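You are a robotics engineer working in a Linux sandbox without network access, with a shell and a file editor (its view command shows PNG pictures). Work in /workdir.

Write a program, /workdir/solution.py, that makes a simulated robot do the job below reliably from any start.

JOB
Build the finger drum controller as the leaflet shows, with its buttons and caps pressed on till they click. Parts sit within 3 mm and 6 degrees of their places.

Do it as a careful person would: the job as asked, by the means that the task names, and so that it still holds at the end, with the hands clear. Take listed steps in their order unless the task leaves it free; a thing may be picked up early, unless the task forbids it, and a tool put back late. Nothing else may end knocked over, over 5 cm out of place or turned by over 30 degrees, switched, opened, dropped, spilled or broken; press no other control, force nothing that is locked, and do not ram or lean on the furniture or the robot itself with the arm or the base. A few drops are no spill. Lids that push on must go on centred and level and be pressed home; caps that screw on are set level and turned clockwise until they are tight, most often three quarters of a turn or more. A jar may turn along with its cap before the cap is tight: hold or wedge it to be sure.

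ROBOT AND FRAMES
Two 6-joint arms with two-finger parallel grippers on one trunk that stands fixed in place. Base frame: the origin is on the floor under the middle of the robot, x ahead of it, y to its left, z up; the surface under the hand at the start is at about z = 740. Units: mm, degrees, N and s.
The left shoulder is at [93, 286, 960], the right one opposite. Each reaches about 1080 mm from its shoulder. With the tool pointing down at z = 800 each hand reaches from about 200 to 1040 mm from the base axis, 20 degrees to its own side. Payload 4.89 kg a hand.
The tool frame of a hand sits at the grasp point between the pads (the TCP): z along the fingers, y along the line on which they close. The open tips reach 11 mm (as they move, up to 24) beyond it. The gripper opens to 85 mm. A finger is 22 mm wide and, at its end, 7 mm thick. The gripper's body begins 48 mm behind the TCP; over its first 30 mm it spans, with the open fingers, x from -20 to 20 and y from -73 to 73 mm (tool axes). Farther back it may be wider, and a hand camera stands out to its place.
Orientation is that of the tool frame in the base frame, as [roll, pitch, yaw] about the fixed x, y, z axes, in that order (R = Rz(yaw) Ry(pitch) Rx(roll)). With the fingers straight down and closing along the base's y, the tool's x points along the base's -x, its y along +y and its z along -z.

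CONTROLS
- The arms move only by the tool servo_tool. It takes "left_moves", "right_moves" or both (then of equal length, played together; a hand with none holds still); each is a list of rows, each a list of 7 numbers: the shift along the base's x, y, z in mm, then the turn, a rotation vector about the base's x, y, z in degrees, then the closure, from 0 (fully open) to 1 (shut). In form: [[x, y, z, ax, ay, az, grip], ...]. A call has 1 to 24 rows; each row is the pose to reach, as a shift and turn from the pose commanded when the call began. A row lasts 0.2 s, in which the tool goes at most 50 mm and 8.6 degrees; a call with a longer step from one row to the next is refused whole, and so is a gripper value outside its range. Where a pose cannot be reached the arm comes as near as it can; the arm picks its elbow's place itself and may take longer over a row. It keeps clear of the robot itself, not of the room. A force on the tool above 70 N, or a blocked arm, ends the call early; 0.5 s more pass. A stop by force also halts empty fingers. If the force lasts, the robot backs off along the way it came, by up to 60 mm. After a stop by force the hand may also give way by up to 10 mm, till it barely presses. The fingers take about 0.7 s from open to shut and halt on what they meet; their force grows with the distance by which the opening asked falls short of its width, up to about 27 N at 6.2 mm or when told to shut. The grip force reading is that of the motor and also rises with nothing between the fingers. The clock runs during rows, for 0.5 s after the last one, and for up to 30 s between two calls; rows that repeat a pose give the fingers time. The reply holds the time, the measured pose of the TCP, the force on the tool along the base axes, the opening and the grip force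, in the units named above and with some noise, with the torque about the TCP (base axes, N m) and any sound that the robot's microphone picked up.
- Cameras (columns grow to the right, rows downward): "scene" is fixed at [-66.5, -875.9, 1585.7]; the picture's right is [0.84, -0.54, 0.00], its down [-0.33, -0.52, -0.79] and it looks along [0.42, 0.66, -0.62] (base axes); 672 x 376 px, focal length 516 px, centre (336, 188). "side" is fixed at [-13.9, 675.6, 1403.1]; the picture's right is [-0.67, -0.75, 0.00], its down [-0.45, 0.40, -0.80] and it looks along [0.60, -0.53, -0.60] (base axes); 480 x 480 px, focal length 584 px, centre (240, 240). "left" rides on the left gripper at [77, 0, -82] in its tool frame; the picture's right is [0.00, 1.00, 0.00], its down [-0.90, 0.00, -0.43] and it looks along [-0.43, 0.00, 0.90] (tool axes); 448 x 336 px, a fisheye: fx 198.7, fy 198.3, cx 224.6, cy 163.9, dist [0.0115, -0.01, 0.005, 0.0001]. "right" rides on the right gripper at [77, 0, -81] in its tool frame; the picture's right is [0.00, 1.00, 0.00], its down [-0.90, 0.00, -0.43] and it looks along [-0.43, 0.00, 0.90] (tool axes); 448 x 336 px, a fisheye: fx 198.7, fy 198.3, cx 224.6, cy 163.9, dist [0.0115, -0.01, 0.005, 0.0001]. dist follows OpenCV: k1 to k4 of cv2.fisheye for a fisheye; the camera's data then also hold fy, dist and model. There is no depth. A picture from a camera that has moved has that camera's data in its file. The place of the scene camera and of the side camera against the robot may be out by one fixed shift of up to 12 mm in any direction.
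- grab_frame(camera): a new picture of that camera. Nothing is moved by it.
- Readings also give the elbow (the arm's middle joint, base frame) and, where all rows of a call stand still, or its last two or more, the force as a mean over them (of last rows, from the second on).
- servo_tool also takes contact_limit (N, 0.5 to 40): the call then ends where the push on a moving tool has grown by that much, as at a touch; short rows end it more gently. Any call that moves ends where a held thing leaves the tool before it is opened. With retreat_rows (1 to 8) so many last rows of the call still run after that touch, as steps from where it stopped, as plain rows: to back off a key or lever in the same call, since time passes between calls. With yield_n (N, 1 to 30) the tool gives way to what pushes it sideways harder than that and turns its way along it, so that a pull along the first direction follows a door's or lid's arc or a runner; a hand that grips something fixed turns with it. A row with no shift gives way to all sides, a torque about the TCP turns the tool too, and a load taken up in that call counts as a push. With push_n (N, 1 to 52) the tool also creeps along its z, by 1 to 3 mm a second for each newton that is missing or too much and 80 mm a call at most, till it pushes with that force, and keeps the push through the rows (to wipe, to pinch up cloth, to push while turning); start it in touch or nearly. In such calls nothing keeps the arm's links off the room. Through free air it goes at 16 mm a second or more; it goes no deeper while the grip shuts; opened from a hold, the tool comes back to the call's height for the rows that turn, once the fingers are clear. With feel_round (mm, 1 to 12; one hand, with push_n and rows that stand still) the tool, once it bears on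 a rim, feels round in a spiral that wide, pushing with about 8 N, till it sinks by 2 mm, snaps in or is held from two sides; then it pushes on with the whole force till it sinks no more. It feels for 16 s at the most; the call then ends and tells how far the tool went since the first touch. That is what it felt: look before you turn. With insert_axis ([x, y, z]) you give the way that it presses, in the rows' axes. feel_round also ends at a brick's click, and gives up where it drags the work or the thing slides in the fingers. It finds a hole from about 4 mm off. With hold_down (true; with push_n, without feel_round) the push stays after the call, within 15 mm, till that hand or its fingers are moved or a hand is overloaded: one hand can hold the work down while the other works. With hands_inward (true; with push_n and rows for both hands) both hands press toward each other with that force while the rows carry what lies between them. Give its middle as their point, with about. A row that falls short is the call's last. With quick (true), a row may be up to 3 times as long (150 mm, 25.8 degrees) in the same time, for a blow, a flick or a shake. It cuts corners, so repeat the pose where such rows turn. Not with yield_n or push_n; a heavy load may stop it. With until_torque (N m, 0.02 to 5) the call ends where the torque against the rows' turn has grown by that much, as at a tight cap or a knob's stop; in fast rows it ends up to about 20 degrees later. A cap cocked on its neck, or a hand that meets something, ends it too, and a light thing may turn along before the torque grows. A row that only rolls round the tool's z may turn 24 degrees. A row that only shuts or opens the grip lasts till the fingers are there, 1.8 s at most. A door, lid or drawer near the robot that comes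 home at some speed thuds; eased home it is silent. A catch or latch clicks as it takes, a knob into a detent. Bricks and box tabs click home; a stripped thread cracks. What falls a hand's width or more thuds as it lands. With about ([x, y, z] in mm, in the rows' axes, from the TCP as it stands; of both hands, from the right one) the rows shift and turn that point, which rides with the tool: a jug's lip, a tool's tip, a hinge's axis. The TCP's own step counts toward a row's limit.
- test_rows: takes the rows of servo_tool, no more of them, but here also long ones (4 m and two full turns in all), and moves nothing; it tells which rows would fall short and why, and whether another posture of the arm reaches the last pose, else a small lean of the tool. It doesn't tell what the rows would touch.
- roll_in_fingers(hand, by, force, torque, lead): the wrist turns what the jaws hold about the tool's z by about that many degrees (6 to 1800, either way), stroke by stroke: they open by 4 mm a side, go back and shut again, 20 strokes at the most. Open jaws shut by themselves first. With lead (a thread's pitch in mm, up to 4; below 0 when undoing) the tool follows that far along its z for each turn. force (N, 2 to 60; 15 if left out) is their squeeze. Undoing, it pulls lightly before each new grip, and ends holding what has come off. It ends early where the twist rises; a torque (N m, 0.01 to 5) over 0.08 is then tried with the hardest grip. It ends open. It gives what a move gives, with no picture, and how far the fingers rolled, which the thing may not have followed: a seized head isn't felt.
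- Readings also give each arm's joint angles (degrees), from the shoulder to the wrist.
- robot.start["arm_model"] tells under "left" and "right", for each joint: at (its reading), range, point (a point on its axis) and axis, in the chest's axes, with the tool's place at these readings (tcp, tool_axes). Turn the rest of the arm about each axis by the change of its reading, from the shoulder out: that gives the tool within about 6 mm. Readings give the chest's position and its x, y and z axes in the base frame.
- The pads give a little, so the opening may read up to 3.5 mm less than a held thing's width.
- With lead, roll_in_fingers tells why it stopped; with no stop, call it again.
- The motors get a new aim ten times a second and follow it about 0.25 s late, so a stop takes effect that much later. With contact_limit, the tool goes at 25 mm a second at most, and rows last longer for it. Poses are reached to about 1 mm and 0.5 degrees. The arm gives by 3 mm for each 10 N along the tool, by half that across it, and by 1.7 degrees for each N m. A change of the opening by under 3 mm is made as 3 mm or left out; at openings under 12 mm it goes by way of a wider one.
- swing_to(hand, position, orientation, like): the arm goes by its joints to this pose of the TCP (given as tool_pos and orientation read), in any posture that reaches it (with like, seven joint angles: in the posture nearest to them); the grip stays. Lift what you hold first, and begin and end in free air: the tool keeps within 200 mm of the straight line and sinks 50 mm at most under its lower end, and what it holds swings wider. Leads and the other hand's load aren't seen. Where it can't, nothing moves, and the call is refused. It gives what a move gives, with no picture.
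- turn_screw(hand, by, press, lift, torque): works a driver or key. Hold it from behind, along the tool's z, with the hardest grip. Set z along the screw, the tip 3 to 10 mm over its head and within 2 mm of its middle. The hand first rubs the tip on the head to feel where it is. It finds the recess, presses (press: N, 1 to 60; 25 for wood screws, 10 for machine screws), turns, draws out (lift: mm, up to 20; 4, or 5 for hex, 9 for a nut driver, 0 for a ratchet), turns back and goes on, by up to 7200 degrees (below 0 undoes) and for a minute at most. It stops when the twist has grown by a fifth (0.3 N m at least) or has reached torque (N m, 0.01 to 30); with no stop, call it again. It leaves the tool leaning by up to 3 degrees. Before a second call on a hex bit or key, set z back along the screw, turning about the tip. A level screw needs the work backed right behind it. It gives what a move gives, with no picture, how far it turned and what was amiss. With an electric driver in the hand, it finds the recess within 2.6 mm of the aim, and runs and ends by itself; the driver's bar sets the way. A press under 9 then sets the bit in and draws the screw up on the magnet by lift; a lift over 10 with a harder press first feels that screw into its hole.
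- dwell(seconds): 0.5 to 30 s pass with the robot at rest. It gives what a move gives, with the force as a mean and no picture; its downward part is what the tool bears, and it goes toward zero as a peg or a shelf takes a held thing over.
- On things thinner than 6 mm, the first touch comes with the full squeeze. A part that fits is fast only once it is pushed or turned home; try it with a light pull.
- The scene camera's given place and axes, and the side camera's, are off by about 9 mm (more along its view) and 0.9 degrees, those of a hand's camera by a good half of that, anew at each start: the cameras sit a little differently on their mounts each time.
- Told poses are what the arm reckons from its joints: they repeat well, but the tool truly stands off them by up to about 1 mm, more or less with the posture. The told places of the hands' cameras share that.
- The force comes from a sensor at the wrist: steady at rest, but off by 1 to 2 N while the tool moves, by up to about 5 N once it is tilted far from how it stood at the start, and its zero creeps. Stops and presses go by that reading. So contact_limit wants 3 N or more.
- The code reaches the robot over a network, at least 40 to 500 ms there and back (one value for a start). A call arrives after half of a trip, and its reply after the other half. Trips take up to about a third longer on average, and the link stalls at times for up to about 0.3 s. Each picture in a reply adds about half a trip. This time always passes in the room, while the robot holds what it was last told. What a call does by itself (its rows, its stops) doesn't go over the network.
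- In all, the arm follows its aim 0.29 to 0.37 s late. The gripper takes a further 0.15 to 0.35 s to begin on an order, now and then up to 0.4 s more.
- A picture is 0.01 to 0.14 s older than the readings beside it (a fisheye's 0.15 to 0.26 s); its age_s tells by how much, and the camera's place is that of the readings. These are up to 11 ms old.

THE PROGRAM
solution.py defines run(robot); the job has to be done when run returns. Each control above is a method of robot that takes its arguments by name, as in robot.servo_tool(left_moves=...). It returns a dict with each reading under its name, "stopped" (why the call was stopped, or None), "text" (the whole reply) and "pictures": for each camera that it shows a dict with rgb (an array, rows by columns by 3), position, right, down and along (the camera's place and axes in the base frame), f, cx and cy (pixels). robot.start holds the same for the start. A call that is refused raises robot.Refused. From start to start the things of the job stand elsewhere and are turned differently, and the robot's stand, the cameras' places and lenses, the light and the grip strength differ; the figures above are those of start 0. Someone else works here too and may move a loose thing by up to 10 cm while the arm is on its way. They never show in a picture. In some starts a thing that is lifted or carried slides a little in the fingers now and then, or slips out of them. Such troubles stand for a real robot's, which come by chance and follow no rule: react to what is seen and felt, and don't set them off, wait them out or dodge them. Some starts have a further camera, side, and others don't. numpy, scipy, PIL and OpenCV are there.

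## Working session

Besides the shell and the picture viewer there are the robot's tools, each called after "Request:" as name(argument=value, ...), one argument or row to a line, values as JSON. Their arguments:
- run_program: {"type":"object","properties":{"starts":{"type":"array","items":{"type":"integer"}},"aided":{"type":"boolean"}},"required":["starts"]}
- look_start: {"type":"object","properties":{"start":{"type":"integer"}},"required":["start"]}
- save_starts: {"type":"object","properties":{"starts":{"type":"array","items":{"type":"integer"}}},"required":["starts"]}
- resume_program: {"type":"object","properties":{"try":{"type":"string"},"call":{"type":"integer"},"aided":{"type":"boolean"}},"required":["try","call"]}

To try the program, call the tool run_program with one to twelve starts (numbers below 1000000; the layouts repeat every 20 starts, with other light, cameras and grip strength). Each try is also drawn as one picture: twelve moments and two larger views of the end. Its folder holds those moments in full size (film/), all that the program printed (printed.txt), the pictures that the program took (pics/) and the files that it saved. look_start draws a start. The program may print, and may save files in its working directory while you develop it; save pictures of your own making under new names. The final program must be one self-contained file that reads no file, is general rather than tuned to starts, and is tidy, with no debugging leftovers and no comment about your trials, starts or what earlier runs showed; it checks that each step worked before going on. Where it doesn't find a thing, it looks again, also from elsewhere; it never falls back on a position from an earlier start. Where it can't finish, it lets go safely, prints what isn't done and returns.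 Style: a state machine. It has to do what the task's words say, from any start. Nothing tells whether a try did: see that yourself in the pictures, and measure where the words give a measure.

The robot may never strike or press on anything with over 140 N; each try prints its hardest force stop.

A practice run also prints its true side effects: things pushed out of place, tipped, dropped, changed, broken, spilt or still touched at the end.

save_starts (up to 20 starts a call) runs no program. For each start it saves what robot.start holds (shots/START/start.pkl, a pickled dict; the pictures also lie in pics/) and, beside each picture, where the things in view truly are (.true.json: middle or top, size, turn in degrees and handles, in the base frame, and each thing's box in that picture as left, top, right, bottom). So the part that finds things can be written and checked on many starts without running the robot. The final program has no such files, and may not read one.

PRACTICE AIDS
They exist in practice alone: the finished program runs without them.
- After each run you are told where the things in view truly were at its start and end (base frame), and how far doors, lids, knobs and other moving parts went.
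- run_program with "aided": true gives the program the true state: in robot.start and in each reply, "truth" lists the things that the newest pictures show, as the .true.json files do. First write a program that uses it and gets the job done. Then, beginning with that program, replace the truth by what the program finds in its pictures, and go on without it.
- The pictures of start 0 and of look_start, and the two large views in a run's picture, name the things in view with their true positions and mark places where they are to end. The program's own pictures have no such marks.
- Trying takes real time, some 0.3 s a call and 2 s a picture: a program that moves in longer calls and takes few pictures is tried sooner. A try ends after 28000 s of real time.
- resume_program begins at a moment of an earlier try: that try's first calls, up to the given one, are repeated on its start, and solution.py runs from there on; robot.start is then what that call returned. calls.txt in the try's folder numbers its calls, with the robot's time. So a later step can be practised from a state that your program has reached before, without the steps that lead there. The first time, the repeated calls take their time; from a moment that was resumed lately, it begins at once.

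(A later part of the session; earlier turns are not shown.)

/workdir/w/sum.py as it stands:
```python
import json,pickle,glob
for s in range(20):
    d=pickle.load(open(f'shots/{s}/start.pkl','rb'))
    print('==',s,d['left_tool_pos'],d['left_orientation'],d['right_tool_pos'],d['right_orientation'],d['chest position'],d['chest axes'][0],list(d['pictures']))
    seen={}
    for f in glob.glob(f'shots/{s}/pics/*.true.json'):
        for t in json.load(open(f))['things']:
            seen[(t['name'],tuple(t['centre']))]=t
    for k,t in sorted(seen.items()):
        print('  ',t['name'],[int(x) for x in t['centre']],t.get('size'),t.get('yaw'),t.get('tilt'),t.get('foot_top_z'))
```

```bash
cd /workdir; python3 w/sum.py | tail -n +130 | cut -c1-110
```

```text
   silver encoder cap [496, -80, 748] [19.0, 19.0, 17.0] 109.0 0 [740.0, 757.0]
   silver encoder cap [592, -225, 757] [19.0, 19.0, 17.0] 146.0 0 [749.0, 766.0]
   silver encoder cap [645, -253, 757] [19.0, 19.0, 17.0] -47.0 0 [749.0, 766.0]
   silver encoder cap [650, -51, 757] [19.0, 19.0, 17.0] -110.0 0 [749.0, 766.0]
   teal band t-shirt [778, 619, 776] None None None None
   yellow arcade button [548, 399, 753] [29.0, 29.0, 27.0] 118.0 0 [740.0, 767.0]
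   yellow arcade button [719, 121, 762] [29.0, 29.0, 27.0] 176.0 0 [749.0, 776.0]
== 8 [467.9, 419.1, 1013.5] [-180.0, 0.0, 179.9] [553.6, -87.1, 1094.2] [179.9, 0.0, 179.9] [-0.1, -0.0, 960.1
   blue arcade button [402, 341, 753] [29.0, 29.0, 27.0] 88.0 0 [740.0, 767.0]
   blue arcade button [437, 393, 754] [29.0, 29.0, 27.0] -93.0 77 [734.0, 773.0]
   controller case [655, 175, 766] [232.0, 163.0, 34.0] -90.0 0 [749.0, 783.0]
   cream top panel [654, 440, 765] [210.0, 152.0, 17.0] -90.0 0 [757.0, 774.0]
   green circuit board [661, -87, 766] [194.0, 138.0, 34.0] -90.0 0 [749.0, 783.0]
   grey project board [610, 175, 748] [780.0, 310.0, 17.0] -90.0 0 [740.0, 757.0]
   orange fader cap [485, -167, 756] [22.0, 14.0, 14.0] -54.0 0 [749.0, 763.0]
   red arcade button [365, 244, 753] [29.0, 29.0, 27.0] 96.0 0 [740.0, 767.0]
   red arcade button [542, 285, 762] [29.0, 29.0, 27.0] 72.0 0 [749.0, 776.0]
   silver encoder cap [377, 160, 748] [19.0, 19.0, 17.0] 86.0 0 [740.0, 757.0]
   silver encoder cap [380, -47, 748] [19.0, 19.0, 17.0] 146.0 0 [740.0, 757.0]
   silver encoder cap [505, -6, 757] [19.0, 19.0, 17.0] 140.0 0 [749.0, 766.0]
   silver encoder cap [506, -89, 757] [19.0, 19.0, 17.0] -90.0 0 [749.0, 766.0]
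   yellow arcade button [481, 561, 762] [29.0, 29.0, 27.0] 28.0 0 [749.0, 776.0]
   yellow arcade button [526, 162, 762] [29.0, 29.0, 27.0] 139.0 0 [749.0, 776.0]
== 9 [685.4, 401.3, 1008.7] [-180.0, 0.0, 180.0] [546.8, -121.9, 1072.8] [179.9, 0.0, 180.0] [0.0, -0.0, 959.9
   blue arcade button [473, 261, 753] [29.0, 29.0, 27.0] -52.0 0 [740.0, 767.0]
   blue arcade button [504, 461, 762] [29.0, 29.0, 27.0] -24.0 0 [749.0, 776.0]
   controller case [698, 168, 766] [232.0, 163.0, 34.0] -90.0 0 [749.0, 783.0]
   controller leaflet [939, 188, 873] [420.0, 193.0, 265.0] -90.0 0 [740.0, 1005.0]
   cream top panel [697, 433, 765] [210.0, 152.0, 17.0] -90.0 0 [757.0, 774.0]
   green circuit board [704, -94, 766] [194.0, 138.0, 34.0] -90.0 0 [749.0, 783.0]
   grey project board [653, 168, 748] [780.0, 310.0, 17.0] -90.0 0 [740.0, 757.0]
   orange fader cap [506, -204, 756] [22.0, 14.0, 14.0] 65.0 0 [749.0, 763.0]
   red arcade button [409, 249, 753] [29.0, 29.0, 27.0] -110.0 0 [740.0, 767.0]
   red arcade button [552, 339, 762] [29.0, 29.0, 27.0] 170.0 0 [749.0, 776.0]
   silver encoder cap [467, 18, 748] [19.0, 19.0, 17.0] 11.0 0 [740.0, 757.0]
   silver encoder cap [534, 120, 757] [19.0, 19.0, 17.0] 74.0 0 [749.0, 766.0]
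   silver encoder cap [544, -95, 757] [19.0, 19.0, 17.0] -10.0 0 [749.0, 766.0]
   silver encoder cap [550, -239, 749] [19.0, 19.0, 17.0] -1.0 90 [738.0, 761.0]
   yellow arcade button [415, 514, 753] [29.0, 29.0, 27.0] -101.0 0 [740.0, 767.0]
   yellow arcade button [425, 414, 753] [29.0, 29.0, 27.0] -163.0 0 [740.0, 767.0]
== 10 [580.3, 328.7, 1065.8] [180.0, 0.0, 179.9] [538.2, -158.2, 1046.1] [180.0, 0.0, 179.7] [0.0, 0.0, 960.0]
   blue arcade button [352, 204, 753] [29.0, 29.0, 27.0] -80.0 0 [740.0, 767.0]
   blue arcade button [481, 248, 762] [29.0, 29.0, 27.0] -140.0 0 [749.0, 776.0]
   controller case [638, 75, 766] [232.0, 163.0, 34.0] -90.0 0 [749.0, 783.0]
   controller leaflet [866, 100, 873] [420.0, 193.0, 265.0] -89.0 0 [740.0, 1005.0]
   cream top panel [638, 340, 765] [210.0, 152.0, 17.0] -90.0 0 [757.0, 774.0]
   green circuit board [643, -187, 766] [194.0, 138.0, 34.0] -90.0 0 [749.0, 783.0]
   grey project board [593, 75, 748] [780.0, 310.0, 17.0] -90.0 0 [740.0, 757.0]
   orange fader cap [393, -253, 747] [22.0, 14.0, 14.0] -81.0 0 [740.0, 754.0]
   red arcade button [375, 379, 753] [29.0, 29.0, 27.0] 1.0 0 [740.0, 767.0]
   red arcade button [385, 141, 753] [29.0, 29.0, 27.0] -125.0 180 [740.0, 767.0]
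   silver encoder cap [380, -193, 748] [19.0, 19.0, 17.0] -129.0 0 [740.0, 757.0]
   silver encoder cap [399, 78, 748] [19.0, 19.0, 17.0] 160.0 0 [740.0, 757.0]
   silver encoder cap [413, -87, 748] [19.0, 19.0, 17.0] -113.0 0 [740.0, 757.0]
   silver encoder cap [458, -158, 757] [19.0, 19.0, 17.0] -27.0 0 [749.0, 766.0]
   yellow arcade button [413, 299, 754] [29.0, 29.0, 27.0] 105.0 77 [734.0, 773.0]
   yellow arcade button [496, 512, 753] [29.0, 29.0, 27.0] -16.0 180 [740.0, 767.0]
== 11 [670.2, 215.4, 1048.8] [180.0, 0.0, -180.0] [525.8, -193.9, 1080.4] [-180.0, 0.0, -180.0] [-0.1, -0.1, 9
   blue arcade button [363, 84, 754] [29.0, 29.0, 27.0] 80.0 77 [734.0, 773.0]
   blue arcade button [529, 119, 762] [29.0, 29.0, 27.0] 9.0 0 [749.0, 776.0]
   controller case [645, 16, 766] [232.0, 163.0, 34.0] -89.0 0 [749.0, 783.0]
   controller leaflet [877, 2, 873] [420.0, 193.0, 265.0] -91.0 0 [740.0, 1005.0]
   cream top panel [641, 281, 765] [210.0, 152.0, 17.0] -89.0 0 [757.0, 774.0]
   green circuit board [653, -246, 766] [194.0, 138.0, 34.0] -89.0 0 [749.0, 783.0]
   grey project board [600, 16, 748] [780.0, 310.0, 17.0] -89.0 0 [740.0, 757.0]
   orange fader cap [466, -318, 756] [22.0, 14.0, 14.0] -93.0 0 [749.0, 763.0]
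   red arcade button [310, 157, 753] [29.0, 29.0, 27.0] -124.0 0 [740.0, 767.0]
   red arcade button [526, 9, 762] [29.0, 29.0, 27.0] 115.0 0 [749.0, 776.0]
   silver encoder cap [462, -243, 757] [19.0, 19.0, 17.0] 139.0 0 [749.0, 766.0]
   silver encoder cap [469, -131, 757] [19.0, 19.0, 17.0] 72.0 0 [749.0, 766.0]
   silver encoder cap [485, -52, 757] [19.0, 19.0, 17.0] -89.0 0 [749.0, 766.0]
   silver encoder cap [513, -230, 757] [19.0, 19.0, 17.0] 85.0 0 [749.0, 766.0]
   yellow arcade button [405, 200, 753] [29.0, 29.0, 27.0] 114.0 0 [740.0, 767.0]
   yellow arcade button [446, 356, 762] [29.0, 29.0, 27.0] 106.0 0 [749.0, 776.0]
== 12 [530.4, 305.7, 1096.2] [-180.0, 0.0, -180.0] [713.5, -300.9, 1006.1] [-180.0, 0.0, -180.0] [-0.2, -0.2, 
   blue arcade button [470, 73, 753] [29.0, 29.0, 27.0] -92.0 0 [740.0, 767.0]
   blue arcade button [577, 140, 762] [29.0, 29.0, 27.0] 13.0 0 [749.0, 776.0]
   controller case [688, 25, 766] [232.0, 163.0, 34.0] -90.0 0 [749.0, 783.0]
   controller leaflet [926, 12, 873] [420.0, 193.0, 265.0] -89.0 0 [740.0, 1005.0]
   cooler swing button [727, -619, 760] None None None None
   cream top panel [688, 290, 765] [210.0, 152.0, 17.0] -90.0 0 [757.0, 774.0]
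   green circuit board [693, -237, 766] [194.0, 138.0, 34.0] -90.0 0 [749.0, 783.0]
   orange fader cap [458, -318, 747] [22.0, 14.0, 14.0] -19.0 0 [740.0, 754.0]
   red arcade button [414, 291, 753] [29.0, 29.0, 27.0] 111.0 0 [740.0, 767.0]
   red arcade button [495, 322, 762] [29.0, 29.0, 27.0] -161.0 0 [749.0, 776.0]
   silver encoder cap [420, -187, 748] [19.0, 19.0, 17.0] -120.0 0 [740.0, 757.0]
   silver encoder cap [439, -233, 748] [19.0, 19.0, 17.0] 101.0 0 [740.0, 757.0]
   silver encoder cap [489, 3, 757] [19.0, 19.0, 17.0] -55.0 0 [749.0, 766.0]
   silver encoder cap [575, 4, 757] [19.0, 19.0, 17.0] 119.0 0 [749.0, 766.0]
   yellow arcade button [408, 395, 753] [29.0, 29.0, 27.0] -93.0 0 [740.0, 767.0]
   yellow arcade button [572, 54, 762] [29.0, 29.0, 27.0] -65.0 0 [749.0, 776.0]
== 13 [599.1, 344.6, 1074.5] [180.0, 0.0, 179.9] [663.7, -284.2, 1016.4] [-180.0, 0.0, 179.9] [0.0, -0.0, 960.
   blue arcade button [606, 121, 762] [29.0, 29.0, 27.0] -155.0 0 [749.0, 776.0]
   blue arcade button [620, 186, 762] [29.0, 29.0, 27.0] 45.0 0 [749.0, 776.0]
   controller case [738, 75, 766] [232.0, 163.0, 34.0] -90.0 0 [749.0, 783.0]
   cooler cool button [748, -600, 760] None None None None
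   cooler swing button [777, -569, 760] None None None None
   cream top panel [738, 340, 765] [210.0, 152.0, 17.0] -90.0 0 [757.0, 774.0]
   green circuit board [743, -187, 766] [194.0, 138.0, 34.0] -90.0 0 [749.0, 783.0]
   orange fader cap [517, -273, 751] [22.0, 14.0, 14.0] 26.0 90 [740.0, 762.0]
   red arcade button [483, 169, 753] [29.0, 29.0, 27.0] -157.0 0 [740.0, 767.0]
   red arcade button [485, 228, 753] [29.0, 29.0, 27.0] 79.0 0 [740.0, 767.0]
   silver encoder cap [475, -122, 748] [19.0, 19.0, 17.0] -102.0 0 [740.0, 757.0]
   silver encoder cap [479, -190, 748] [19.0, 19.0, 17.0] 3.0 0 [740.0, 757.0]
   silver encoder cap [480, -10, 748] [19.0, 19.0, 17.0] 54.0 0 [740.0, 757.0]
   silver encoder cap [641, -73, 757] [19.0, 19.0, 17.0] 22.0 0 [749.0, 766.0]
   yellow arcade button [430, 293, 753] [29.0, 29.0, 27.0] -7.0 0 [740.0, 767.0]
   yellow arcade button [551, 446, 762] [29.0, 29.0, 27.0] -17.0 0 [749.0, 776.0]
== 14 [514.0, 222.2, 1040.6] [-180.0, 0.0, 179.8] [689.1, -268.3, 1000.7] [-180.0, 0.0, 179.9] [0.0, -0.1, 960
   blue arcade button [493, 8, 762] [29.0, 29.0, 27.0] 44.0 0 [749.0, 776.0]
   blue arcade button [507, 141, 762] [29.0, 29.0, 27.0] -25.0 0 [749.0, 776.0]
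   controller case [638, 25, 766] [232.0, 163.0, 34.0] -90.0 0 [749.0, 783.0]
   controller leaflet [868, -98, 873] [420.0, 193.0, 265.0] -90.0 0 [740.0, 1005.0]
   cream top panel [638, 290, 765] [210.0, 152.0, 17.0] -90.0 0 [757.0, 774.0]
   green circuit board [643, -237, 766] [194.0, 138.0, 34.0] -90.0 0 [749.0, 783.0]
   grey project board [593, 25, 748] [780.0, 310.0, 17.0] -90.0 0 [740.0, 757.0]
   orange fader cap [452, -300, 756] [22.0, 14.0, 14.0] 51.0 0 [749.0, 763.0]
   red arcade button [338, 158, 753] [29.0, 29.0, 27.0] -133.0 0 [740.0, 767.0]
   red arcade button [364, 255, 753] [29.0, 29.0, 27.0] 144.0 0 [740.0, 767.0]
   silver encoder cap [378, -222, 748] [19.0, 19.0, 17.0] -11.0 0 [740.0, 757.0]
   silver encoder cap [387, -165, 748] [19.0, 19.0, 17.0] -92.0 0 [740.0, 757.0]
   silver encoder cap [452, -118, 757] [19.0, 19.0, 17.0] 91.0 0 [749.0, 766.0]
   silver encoder cap [492, -227, 757] [19.0, 19.0, 17.0] 119.0 0 [749.0, 766.0]
   yellow arcade button [383, 116, 753] [29.0, 29.0, 27.0] 165.0 180 [740.0, 767.0]
   yellow arcade button [410, 398, 753] [29.0, 29.0, 27.0] -169.0 0 [740.0, 767.0]
== 15 [659.0, 285.4, 1059.7] [-180.0, 0.0, 180.0] [677.2, -349.8, 1057.6] [-179.8, 0.1, 180.0] [-0.1, 0.0, 960
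   blue arcade button [489, 180, 754] [29.0, 29.0, 27.0] -86.0 78 [731.0, 776.0]
   blue arcade button [553, 206, 762] [29.0, 29.0, 27.0] -91.0 0 [749.0, 776.0]
   controller case [700, -21, 766] [232.0, 163.0, 34.0] -91.0 0 [749.0, 783.0]
   cream top panel [703, 244, 765] [210.0, 152.0, 17.0] -91.0 0 [757.0, 774.0]
   green circuit board [702, -283, 766] [194.0, 138.0, 34.0] -91.0 0 [749.0, 783.0]
   orange fader cap [438, -341, 747] [22.0, 14.0, 14.0] 174.0 0 [740.0, 754.0]
   red arcade button [507, 225, 762] [29.0, 29.0, 27.0] 15.0 0 [749.0, 776.0]
   red arcade button [584, 84, 762] [29.0, 29.0, 27.0] 180.0 0 [749.0, 776.0]
   shirt basket [668, 572, 785] [300.0, 250.0, 90.0] 180.0 0 [740.0, 830.0]
   silver encoder cap [417, -197, 748] [19.0, 19.0, 17.0] -138.0 0 [740.0, 757.0]
   silver encoder cap [436, -260, 748] [19.0, 19.0, 17.0] -172.0 0 [740.0, 757.0]
   silver encoder cap [447, 2, 748] [19.0, 19.0, 17.0] 13.0 0 [740.0, 757.0]
   silver encoder cap [510, -262, 757] [19.0, 19.0, 17.0] 74.0 0 [749.0, 766.0]
   teal band t-shirt [678, 569, 776] None None None None
   yellow arcade button [433, 343, 753] [29.0, 29.0, 27.0] 167.0 0 [740.0, 767.0]
   yellow arcade button [487, 88, 754] [29.0, 29.0, 27.0] 78.0 77 [734.0, 773.0]
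== 16 [528.1, 343.9, 992.4] [180.0, 0.0, 179.9] [546.3, -126.4, 1029.3] [179.9, 0.0, 179.9] [0.1, -0.1, 960.0]
   blue arcade button [418, 126, 753] [29.0, 29.0, 27.0] 138.0 0 [740.0, 767.0]
   blue arcade button [500, 287, 762] [29.0, 29.0, 27.0] -97.0 0 [749.0, 776.0]
   controller case [646, 96, 766] [232.0, 163.0, 34.0] -90.0 0 [749.0, 783.0]
   cream top panel [647, 361, 765] [210.0, 152.0, 17.0] -90.0 0 [757.0, 774.0]
   green circuit board [650, -166, 766] [194.0, 138.0, 34.0] -90.0 0 [749.0, 783.0]
   grey project board [601, 96, 748] [780.0, 310.0, 17.0] -90.0 0 [740.0, 757.0]
   orange fader cap [415, -226, 747] [22.0, 14.0, 14.0] 90.0 0 [740.0, 754.0]
   red arcade button [367, 184, 753] [29.0, 29.0, 27.0] 160.0 0 [740.0, 767.0]
   red arcade button [515, 185, 762] [29.0, 29.0, 27.0] 157.0 0 [749.0, 776.0]
   silver encoder cap [388, -149, 748] [19.0, 19.0, 17.0] -140.0 0 [740.0, 757.0]
   silver encoder cap [452, -158, 757] [19.0, 19.0, 17.0] 139.0 0 [749.0, 766.0]
   silver encoder cap [456, -73, 757] [19.0, 19.0, 17.0] 8.0 0 [749.0, 766.0]
   silver encoder cap [474, 34, 757] [19.0, 19.0, 17.0] 57.0 0 [749.0, 766.0]
   teal band t-shirt [628, 669, 776] None None None None
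   yellow arcade button [394, 449, 753] [29.0, 29.0, 27.0] 95.0 180 [740.0, 767.0]
   yellow arcade button [395, 284, 753] [29.0, 29.0, 27.0] 104.0 0 [740.0, 767.0]
== 17 [592.9, 363.6, 1074.1] [179.9, 0.0, -179.8] [652.0, -108.9, 1009.7] [-180.0, -0.1, 179.9] [0.2, -0.0, 95
   blue arcade button [490, 333, 762] [29.0, 29.0, 27.0] -36.0 0 [749.0, 776.0]
   blue arcade button [497, 283, 762] [29.0, 29.0, 27.0] 172.0 0 [749.0, 776.0]
   controller case [688, 125, 766] [232.0, 163.0, 34.0] -90.0 0 [749.0, 783.0]
   controller leaflet [919, 207, 873] [420.0, 193.0, 265.0] -88.0 0 [740.0, 1005.0]
   cream top panel [688, 390, 765] [210.0, 152.0, 17.0] -90.0 0 [757.0, 774.0]
   green circuit board [693, -137, 766] [194.0, 138.0, 34.0] -90.0 0 [749.0, 783.0]
   grey project board [643, 125, 748] [780.0, 310.0, 17.0] -90.0 0 [740.0, 757.0]
   orange fader cap [452, -156, 747] [22.0, 14.0, 14.0] -170.0 0 [740.0, 754.0]
   red arcade button [389, 190, 753] [29.0, 29.0, 27.0] 104.0 0 [740.0, 767.0]
   red arcade button [495, 413, 762] [29.0, 29.0, 27.0] -27.0 0 [749.0, 776.0]
   silver encoder cap [408, -71, 748] [19.0, 19.0, 17.0] 150.0 0 [740.0, 757.0]
   silver encoder cap [498, -1, 757] [19.0, 19.0, 17.0] 103.0 0 [749.0, 766.0]
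   silver encoder cap [536, -70, 757] [19.0, 19.0, 17.0] -90.0 0 [749.0, 766.0]
   silver encoder cap [591, -35, 757] [19.0, 19.0, 17.0] 153.0 0 [749.0, 766.0]
   yellow arcade button [518, 560, 753] [29.0, 29.0, 27.0] -14.0 180 [740.0, 767.0]
   yellow arcade button [530, 218, 762] [29.0, 29.0, 27.0] -159.0 0 [749.0, 776.0]
== 18 [670.5, 273.6, 1012.9] [-180.0, 0.0, -180.0] [659.3, -185.3, 1009.3] [-179.9, 0.1, 179.8] [0.2, -0.0, 95
   blue arcade button [488, 240, 753] [29.0, 29.0, 27.0] 178.0 0 [740.0, 767.0]
   blue arcade button [564, 174, 753] [29.0, 29.0, 27.0] -80.0 0 [740.0, 767.0]
   controller case [800, 23, 766] [232.0, 163.0, 34.0] -90.0 0 [749.0, 783.0]
   cream top panel [802, 288, 765] [210.0, 152.0, 17.0] -90.0 0 [757.0, 774.0]
   green circuit board [803, -239, 766] [194.0, 138.0, 34.0] -90.0 0 [749.0, 783.0]
   grey project board [755, 23, 748] [780.0, 310.0, 17.0] -90.0 0 [740.0, 757.0]
   orange fader cap [590, -256, 752] [22.0, 14.0, 14.0] 127.0 30 [740.0, 765.0]
   red arcade button [636, 189, 762] [29.0, 29.0, 27.0] -87.0 0 [749.0, 776.0]
   red arcade button [643, 237, 762] [29.0, 29.0, 27.0] -104.0 0 [749.0, 776.0]
   silver encoder cap [521, -179, 748] [19.0, 19.0, 17.0] -64.0 0 [740.0, 757.0]
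   silver encoder cap [526, -21, 748] [19.0, 19.0, 17.0] 90.0 0 [740.0, 757.0]
   silver encoder cap [679, -386, 749] [19.0, 19.0, 17.0] 14.0 90 [738.0, 761.0]
   silver encoder cap [695, -27, 757] [19.0, 19.0, 17.0] -82.0 0 [749.0, 766.0]
   teal band t-shirt [778, 619, 776] None None None None
   yellow arcade button [504, 363, 753] [29.0, 29.0, 27.0] -122.0 0 [740.0, 767.0]
   yellow arcade button [512, 99, 753] [29.0, 29.0, 27.0] -113.0 0 [740.0, 767.0]
== 19 [646.5, 430.8, 1001.1] [180.0, 0.0, 180.0] [528.2, -187.4, 1076.0] [-180.0, 0.0, 180.0] [0.1, 0.0, 960.1
   blue arcade button [542, 381, 762] [29.0, 29.0, 27.0] 95.0 0 [749.0, 776.0]
   blue arcade button [602, 231, 762] [29.0, 29.0, 27.0] -169.0 0 [749.0, 776.0]
   controller case [738, 75, 766] [232.0, 163.0, 34.0] -90.0 0 [749.0, 783.0]
   cream top panel [738, 340, 765] [210.0, 152.0, 17.0] -90.0 0 [757.0, 774.0]
   green circuit board [743, -187, 766] [194.0, 138.0, 34.0] -90.0 0 [749.0, 783.0]
   orange fader cap [588, -305, 756] [22.0, 14.0, 14.0] -13.0 0 [749.0, 763.0]
   red arcade button [457, 181, 753] [29.0, 29.0, 27.0] 27.0 0 [740.0, 767.0]
   red arcade button [540, 243, 762] [29.0, 29.0, 27.0] 107.0 0 [749.0, 776.0]
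   shirt basket [718, 672, 785] [300.0, 250.0, 90.0] 180.0 0 [740.0, 830.0]
   silver encoder cap [475, -167, 748] [19.0, 19.0, 17.0] -119.0 0 [740.0, 757.0]
   silver encoder cap [514, -175, 749] [19.0, 19.0, 17.0] 79.0 90 [738.0, 761.0]
   silver encoder cap [572, 10, 757] [19.0, 19.0, 17.0] -55.0 0 [749.0, 766.0]
   silver encoder cap [619, 38, 757] [19.0, 19.0, 17.0] 76.0 0 [749.0, 766.0]
   teal band t-shirt [727, 669, 776] None None None None
   yellow arcade button [458, 247, 753] [29.0, 29.0, 27.0] -88.0 0 [740.0, 767.0]
   yellow arcade button [580, 435, 762] [29.0, 29.0, 27.0] 56.0 0 [749.0, 776.0]
```

View /workdir/w/side0.png

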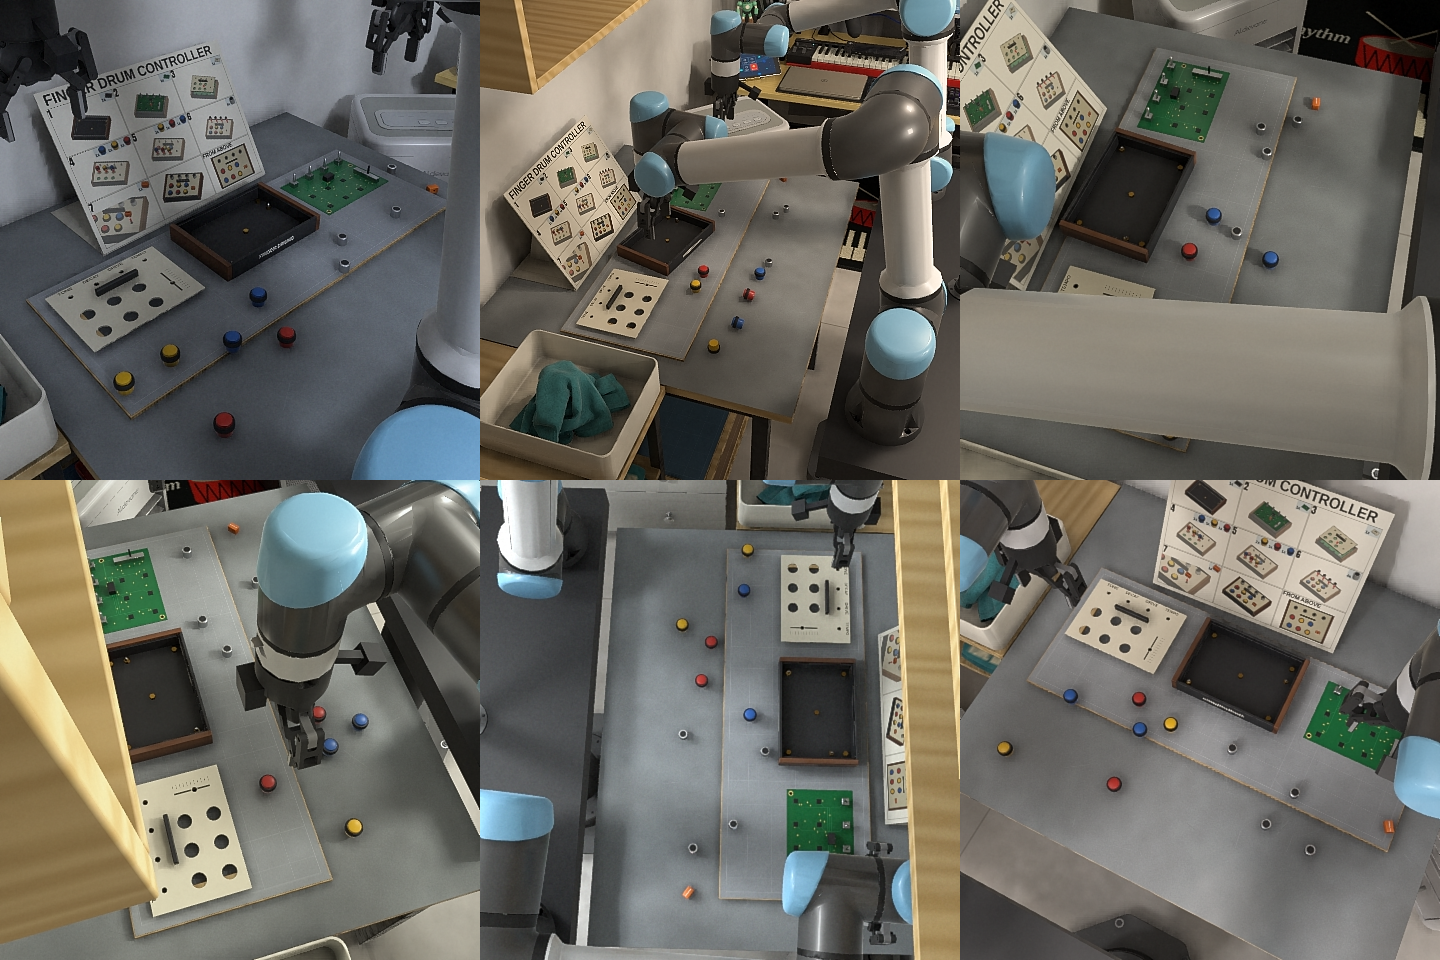

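View /workdir/w/leaf0.png

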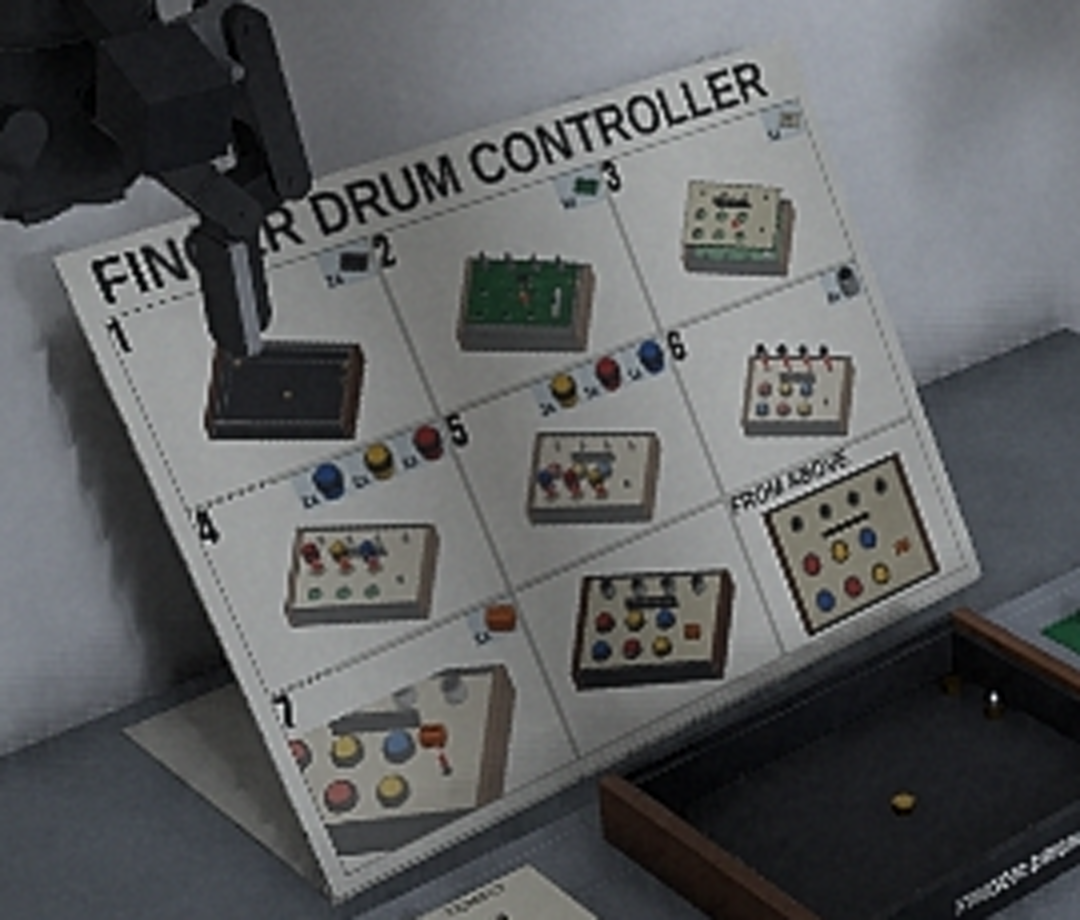

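```bash
cd /workdir; python3 -c "
import cv2,numpy as np
ims=[cv2.imread(f'shots/{s}/pics/000_side.png') for s in range(20)]
rows=[np.hstack([ims[6+r*4+c] for c in range(4)]) for r in range(2)]
cv2.imwrite(f'w/side1.png',np.vstack(rows))
rows=[np.hstack([ims[14+r*3+c] for c in range(3)]) for r in range(2)]
cv2.imwrite(f'w/side2.png',np.vstack(rows))
ims=[cv2.imread(f'shots/{s}/pics/000_scene.png') for s in range(20)]
print([i.shape for i in ims])
rows=[np.hstack([ims[r*3+c] for c in range(3)]) for r in range(3)]
cv2.imwrite(f'w/scene0.png',np.vstack(rows))
"
```

```text
[(376, 672, 3), (376, 672, 3), (376, 672, 3), (376, 672, 3), (376, 672, 3), (376, 672, 3), (376, 672, 3), (376, 672, 3), (376, 672, 3), (376, 672, 3), (376, 672, 3), (376, 672, 3), (376, 672, 3), (376, 672, 3), (376, 672, 3), (376, 672, 3), (376, 672, 3), (376, 672, 3), (376, 672, 3), (376, 672, 3)]
```

View /workdir/w/side1.png

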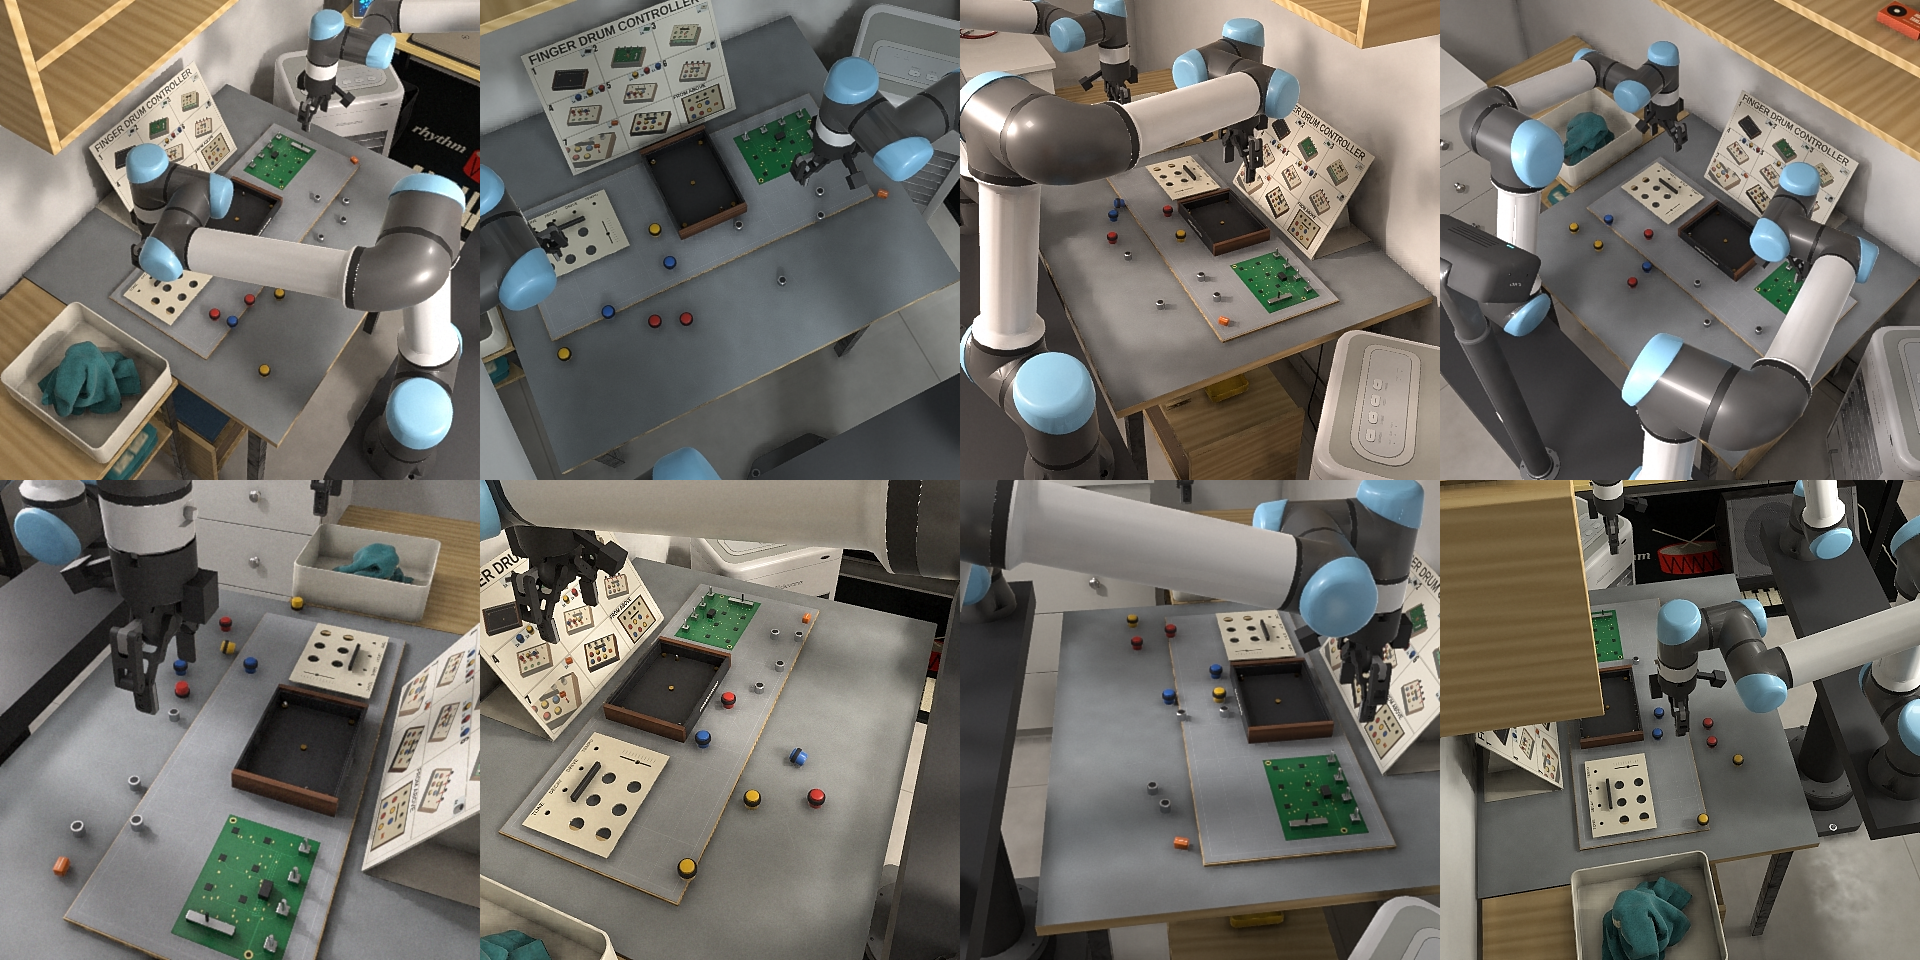

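View /workdir/w/scene0.png

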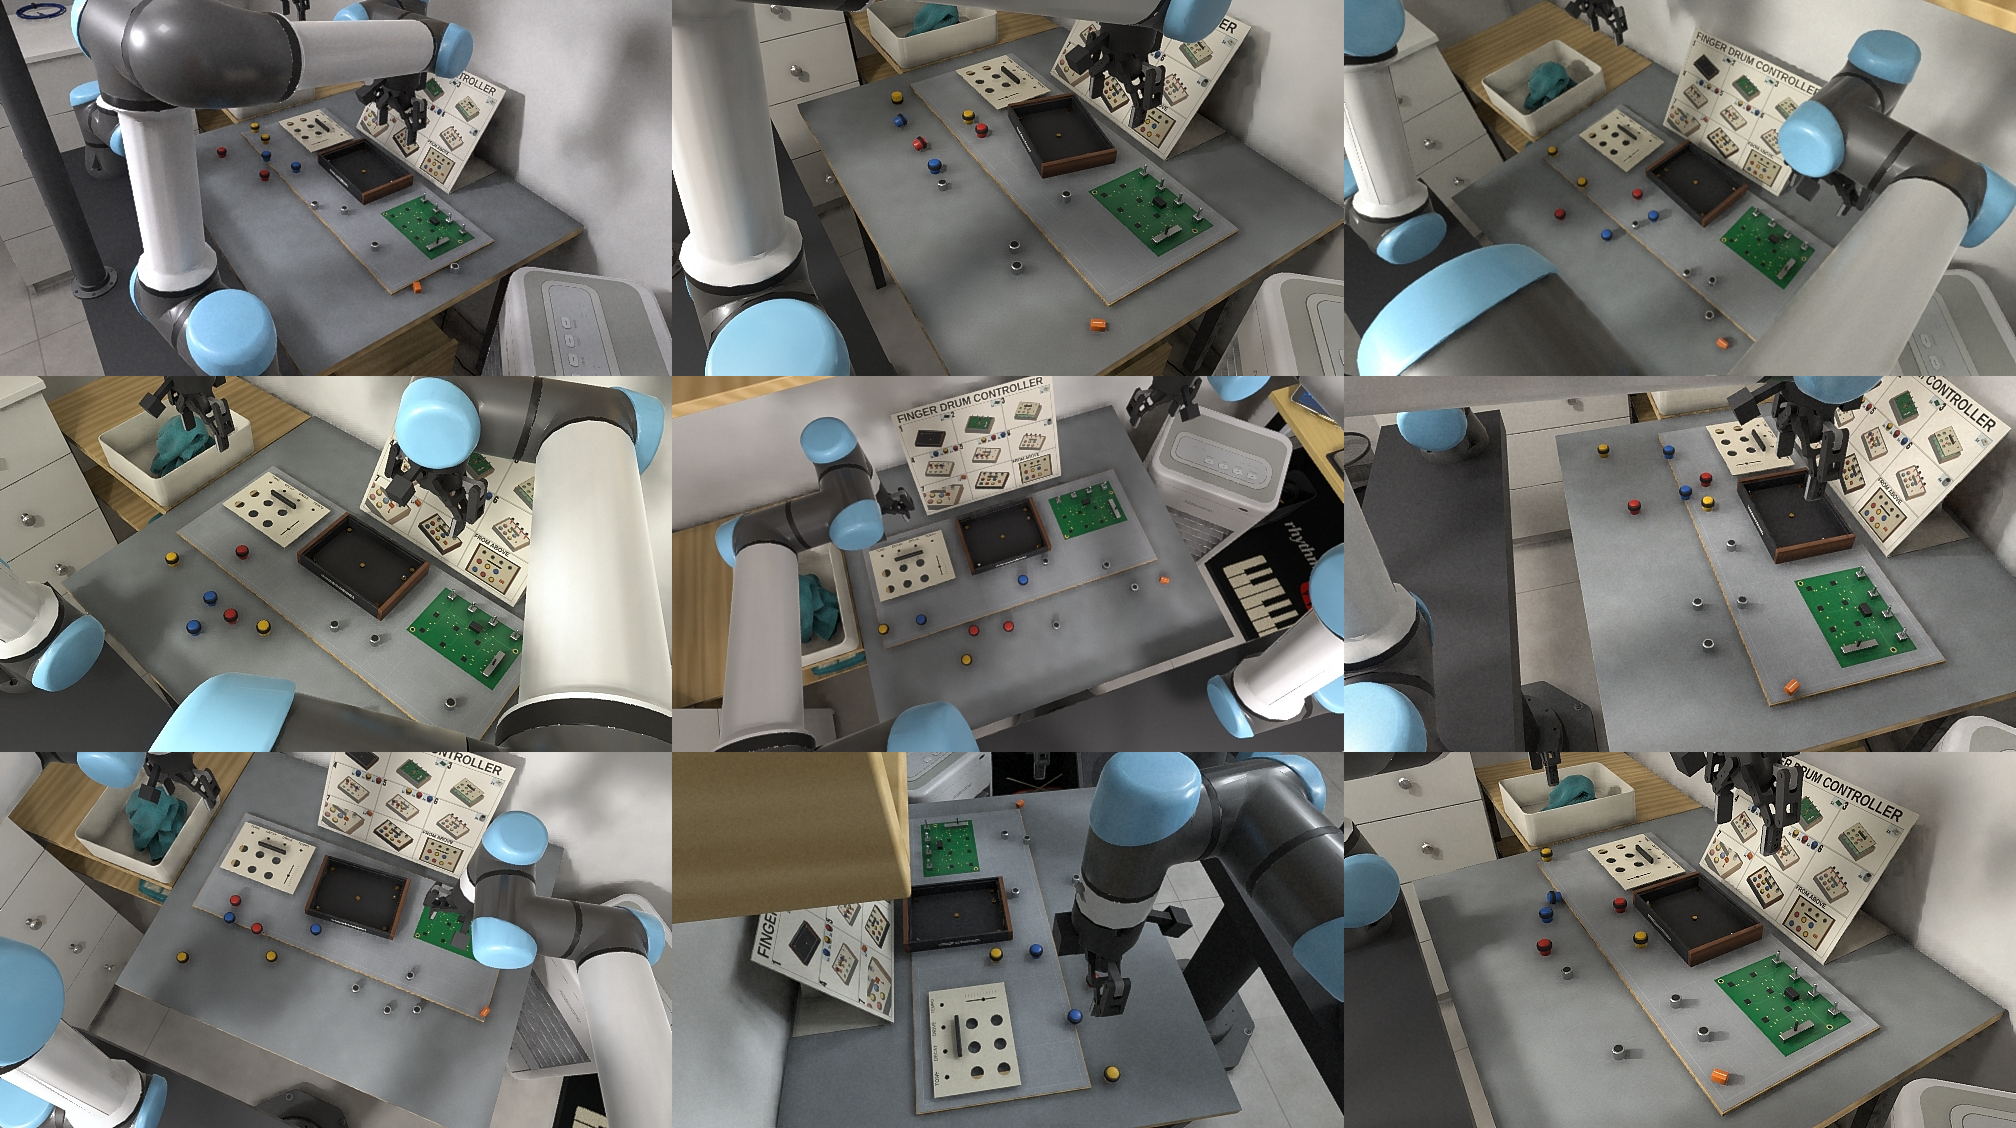

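Request:
look_start(
  start=7,
)

```text
t: 0.0
left_tool_pos: [625.3, 362.1, 1053.6]
left_orientation: [180.0, 0.0, 180.0]
left_wrist_force: [0.0, 0.0, 0.0]
left_torque: [0.0, 0.0, 0.0]
left_opening: 85.3
left_finger_force: 0.0
left_joint angles: [-7.8, 9.4, 0.0, 92.9, 102.3, 90.0, -7.9]
left_elbow: [130.2, 421.9, 1379.0]
right_tool_pos: [588.2, -195.7, 1001.3]
right_orientation: [-180.0, -0.1, 179.9]
right_wrist_force: [0.0, 0.0, 0.0]
right_torque: [0.0, 0.0, 0.0]
right_opening: 85.3
right_finger_force: 0.0
right_joint angles: [9.5, 12.1, 0.0, 97.6, 109.6, 90.0, 9.6]
right_elbow: [147.0, -397.9, 1376.0]
chest position: [-0.1, -0.0, 960.1]
chest axes: [[1.0, -0.0004, 0.0], [0.0004, 1.0, 0.0], [0.0, 0.0, 1.0]]
pictures: runs/002_start7/pics/000_scene.png, runs/002_start7/pics/000_right.png, runs/002_start7/pics/000_left.png, runs/002_start7/pics/000_side.png
```

View /workdir/runs/002_start7/pics/000_side.png

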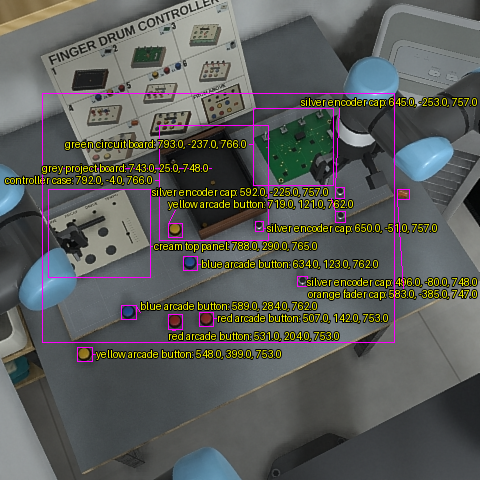

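```bash
cd /workdir; cat > w/lib0.py <<'E'
import numpy as np, pickle, os
from scipy.spatial.transform import Rotation as Rot
def rpy(o): return Rot.from_euler('xyz',o,degrees=True).as_matrix()
def rv(v): return Rot.from_rotvec(v,degrees=True).as_matrix()
DOWN=np.diag([-1.,1,-1])
def down(yaw=0,pitch=0,roll=0):
    # pitch>0: fingers swing forward (away from camera side)
    return rv([0,0,yaw])@rv([0,-pitch,0])@rv([roll,0,0])@DOWN
class Rig:
    def __init__(s,robot):
        s.r=robot; s.last=robot.start; s.grip={'left':0.,'right':0.}; s.shots=[]
    def pose(s,h): return np.array(s.last[h+'_tool_pos'],float), rpy(s.last[h+'_orientation'])
    def take(s,r):
        s.last={**s.last,**r}; return r
    def move(s,h,p=None,R=None,grip=None,step=45,astep=8,hold=1,**kw):
        p0,R0=s.pose(h)
        p=p0 if p is None else np.array(p,float); R=R0 if R is None else R
        if grip is not None: s.grip[h]=grip
        d=p-p0; w=Rot.from_matrix(R@R0.T).as_rotvec(degrees=True)
        n=int(max(1,np.ceil(np.linalg.norm(d)/step),np.ceil(np.linalg.norm(w)/astep)))
        if n+hold>24:
            f=20/n
            s.move(h,p0+d*f,rv(w*f)@R0,step=step*1.001,astep=astep*1.001,hold=0,**kw)
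            return s.move(h,p,R,step=step,astep=astep,hold=hold,**kw)
        rows=[[*(d*min(i,n)/n),*(w*min(i,n)/n),s.grip[h]] for i in range(1,n+1+hold)]
        r=s.take(s.r.servo_tool(**{h+'_moves':[[float(x) for x in a] for a in rows]},**kw))
        q,Q=s.pose(h)
        print(h,'->',p.round(1),'err',(q-p).round(1),Rot.from_matrix(Q@R.T).as_rotvec(degrees=True).round(1),'F',r[h+'_wrist_force'],'op',r[h+'_opening'],r['stopped'],'t',r['t'],list(r.get('pictures',{})))
        return r
    def shot(s,h,tag=''):
        r=s.r.grab_frame(camera=h)
        pic=dict(r['pictures'][h]); pic['tag']=tag; pic['hand']=h
        if h in('left','right'): pic['tool']=s.pose(h)
        pic['truth']=r.get('truth')
        s.shots.append(pic); return r
    def save(s,name='shots.pkl'):
        pickle.dump(s.shots,open(name,'wb'))
E
cat > solution.py <<'E'
import sys,os
sys.path.insert(0,'/workdir/w')
from lib0 import *
def run(robot):
    print(os.getcwd())
    g=Rig(robot)
    print(robot.start.get('truth'))
    g.move('left',[560,450,1080])
    r=g.move('right',[700,-20,960],down(0,30))
    print(r['text']); print(list(r))
    r=g.shot('right','leaf')
    print(r['text']); print(list(r))
    g.move('right',[750,100,900],down(0,30)); g.shot('right','leaf')
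    g.move('right',[740,-20,860],down(0,30)); g.shot('right','leaf')
    g.move('right',[750,-120,900],down(0,30)); g.shot('right','leaf')
    g.move('right',[660,-187,850],down(0,0)); g.shot('right','pcb')
    g.move('right',[660,-187,810],down(0,-20)); g.shot('right','pcb')
    g.move('right',[660,75,850],down(0,0)); g.shot('right','case')
    g.move('right',[660,75,810],down(0,-20)); g.shot('right','case')
    g.move('right',[500,-38,800],down(0,0)); g.shot('right','cap')
    g.move('right',[496,-330,790],down(0,0)); g.shot('right','fader')
    g.move('right',[496,-330,1000],down(0,0))
    g.move('left',[660,340,850],down(0,0)); g.shot('left','panel')
    g.move('left',[660,340,810],down(0,-20)); g.shot('left','panel')
    g.move('left',[479,368,800],down(0,0)); g.shot('left','button')
    g.save()
E
```

```text
(no output)
```

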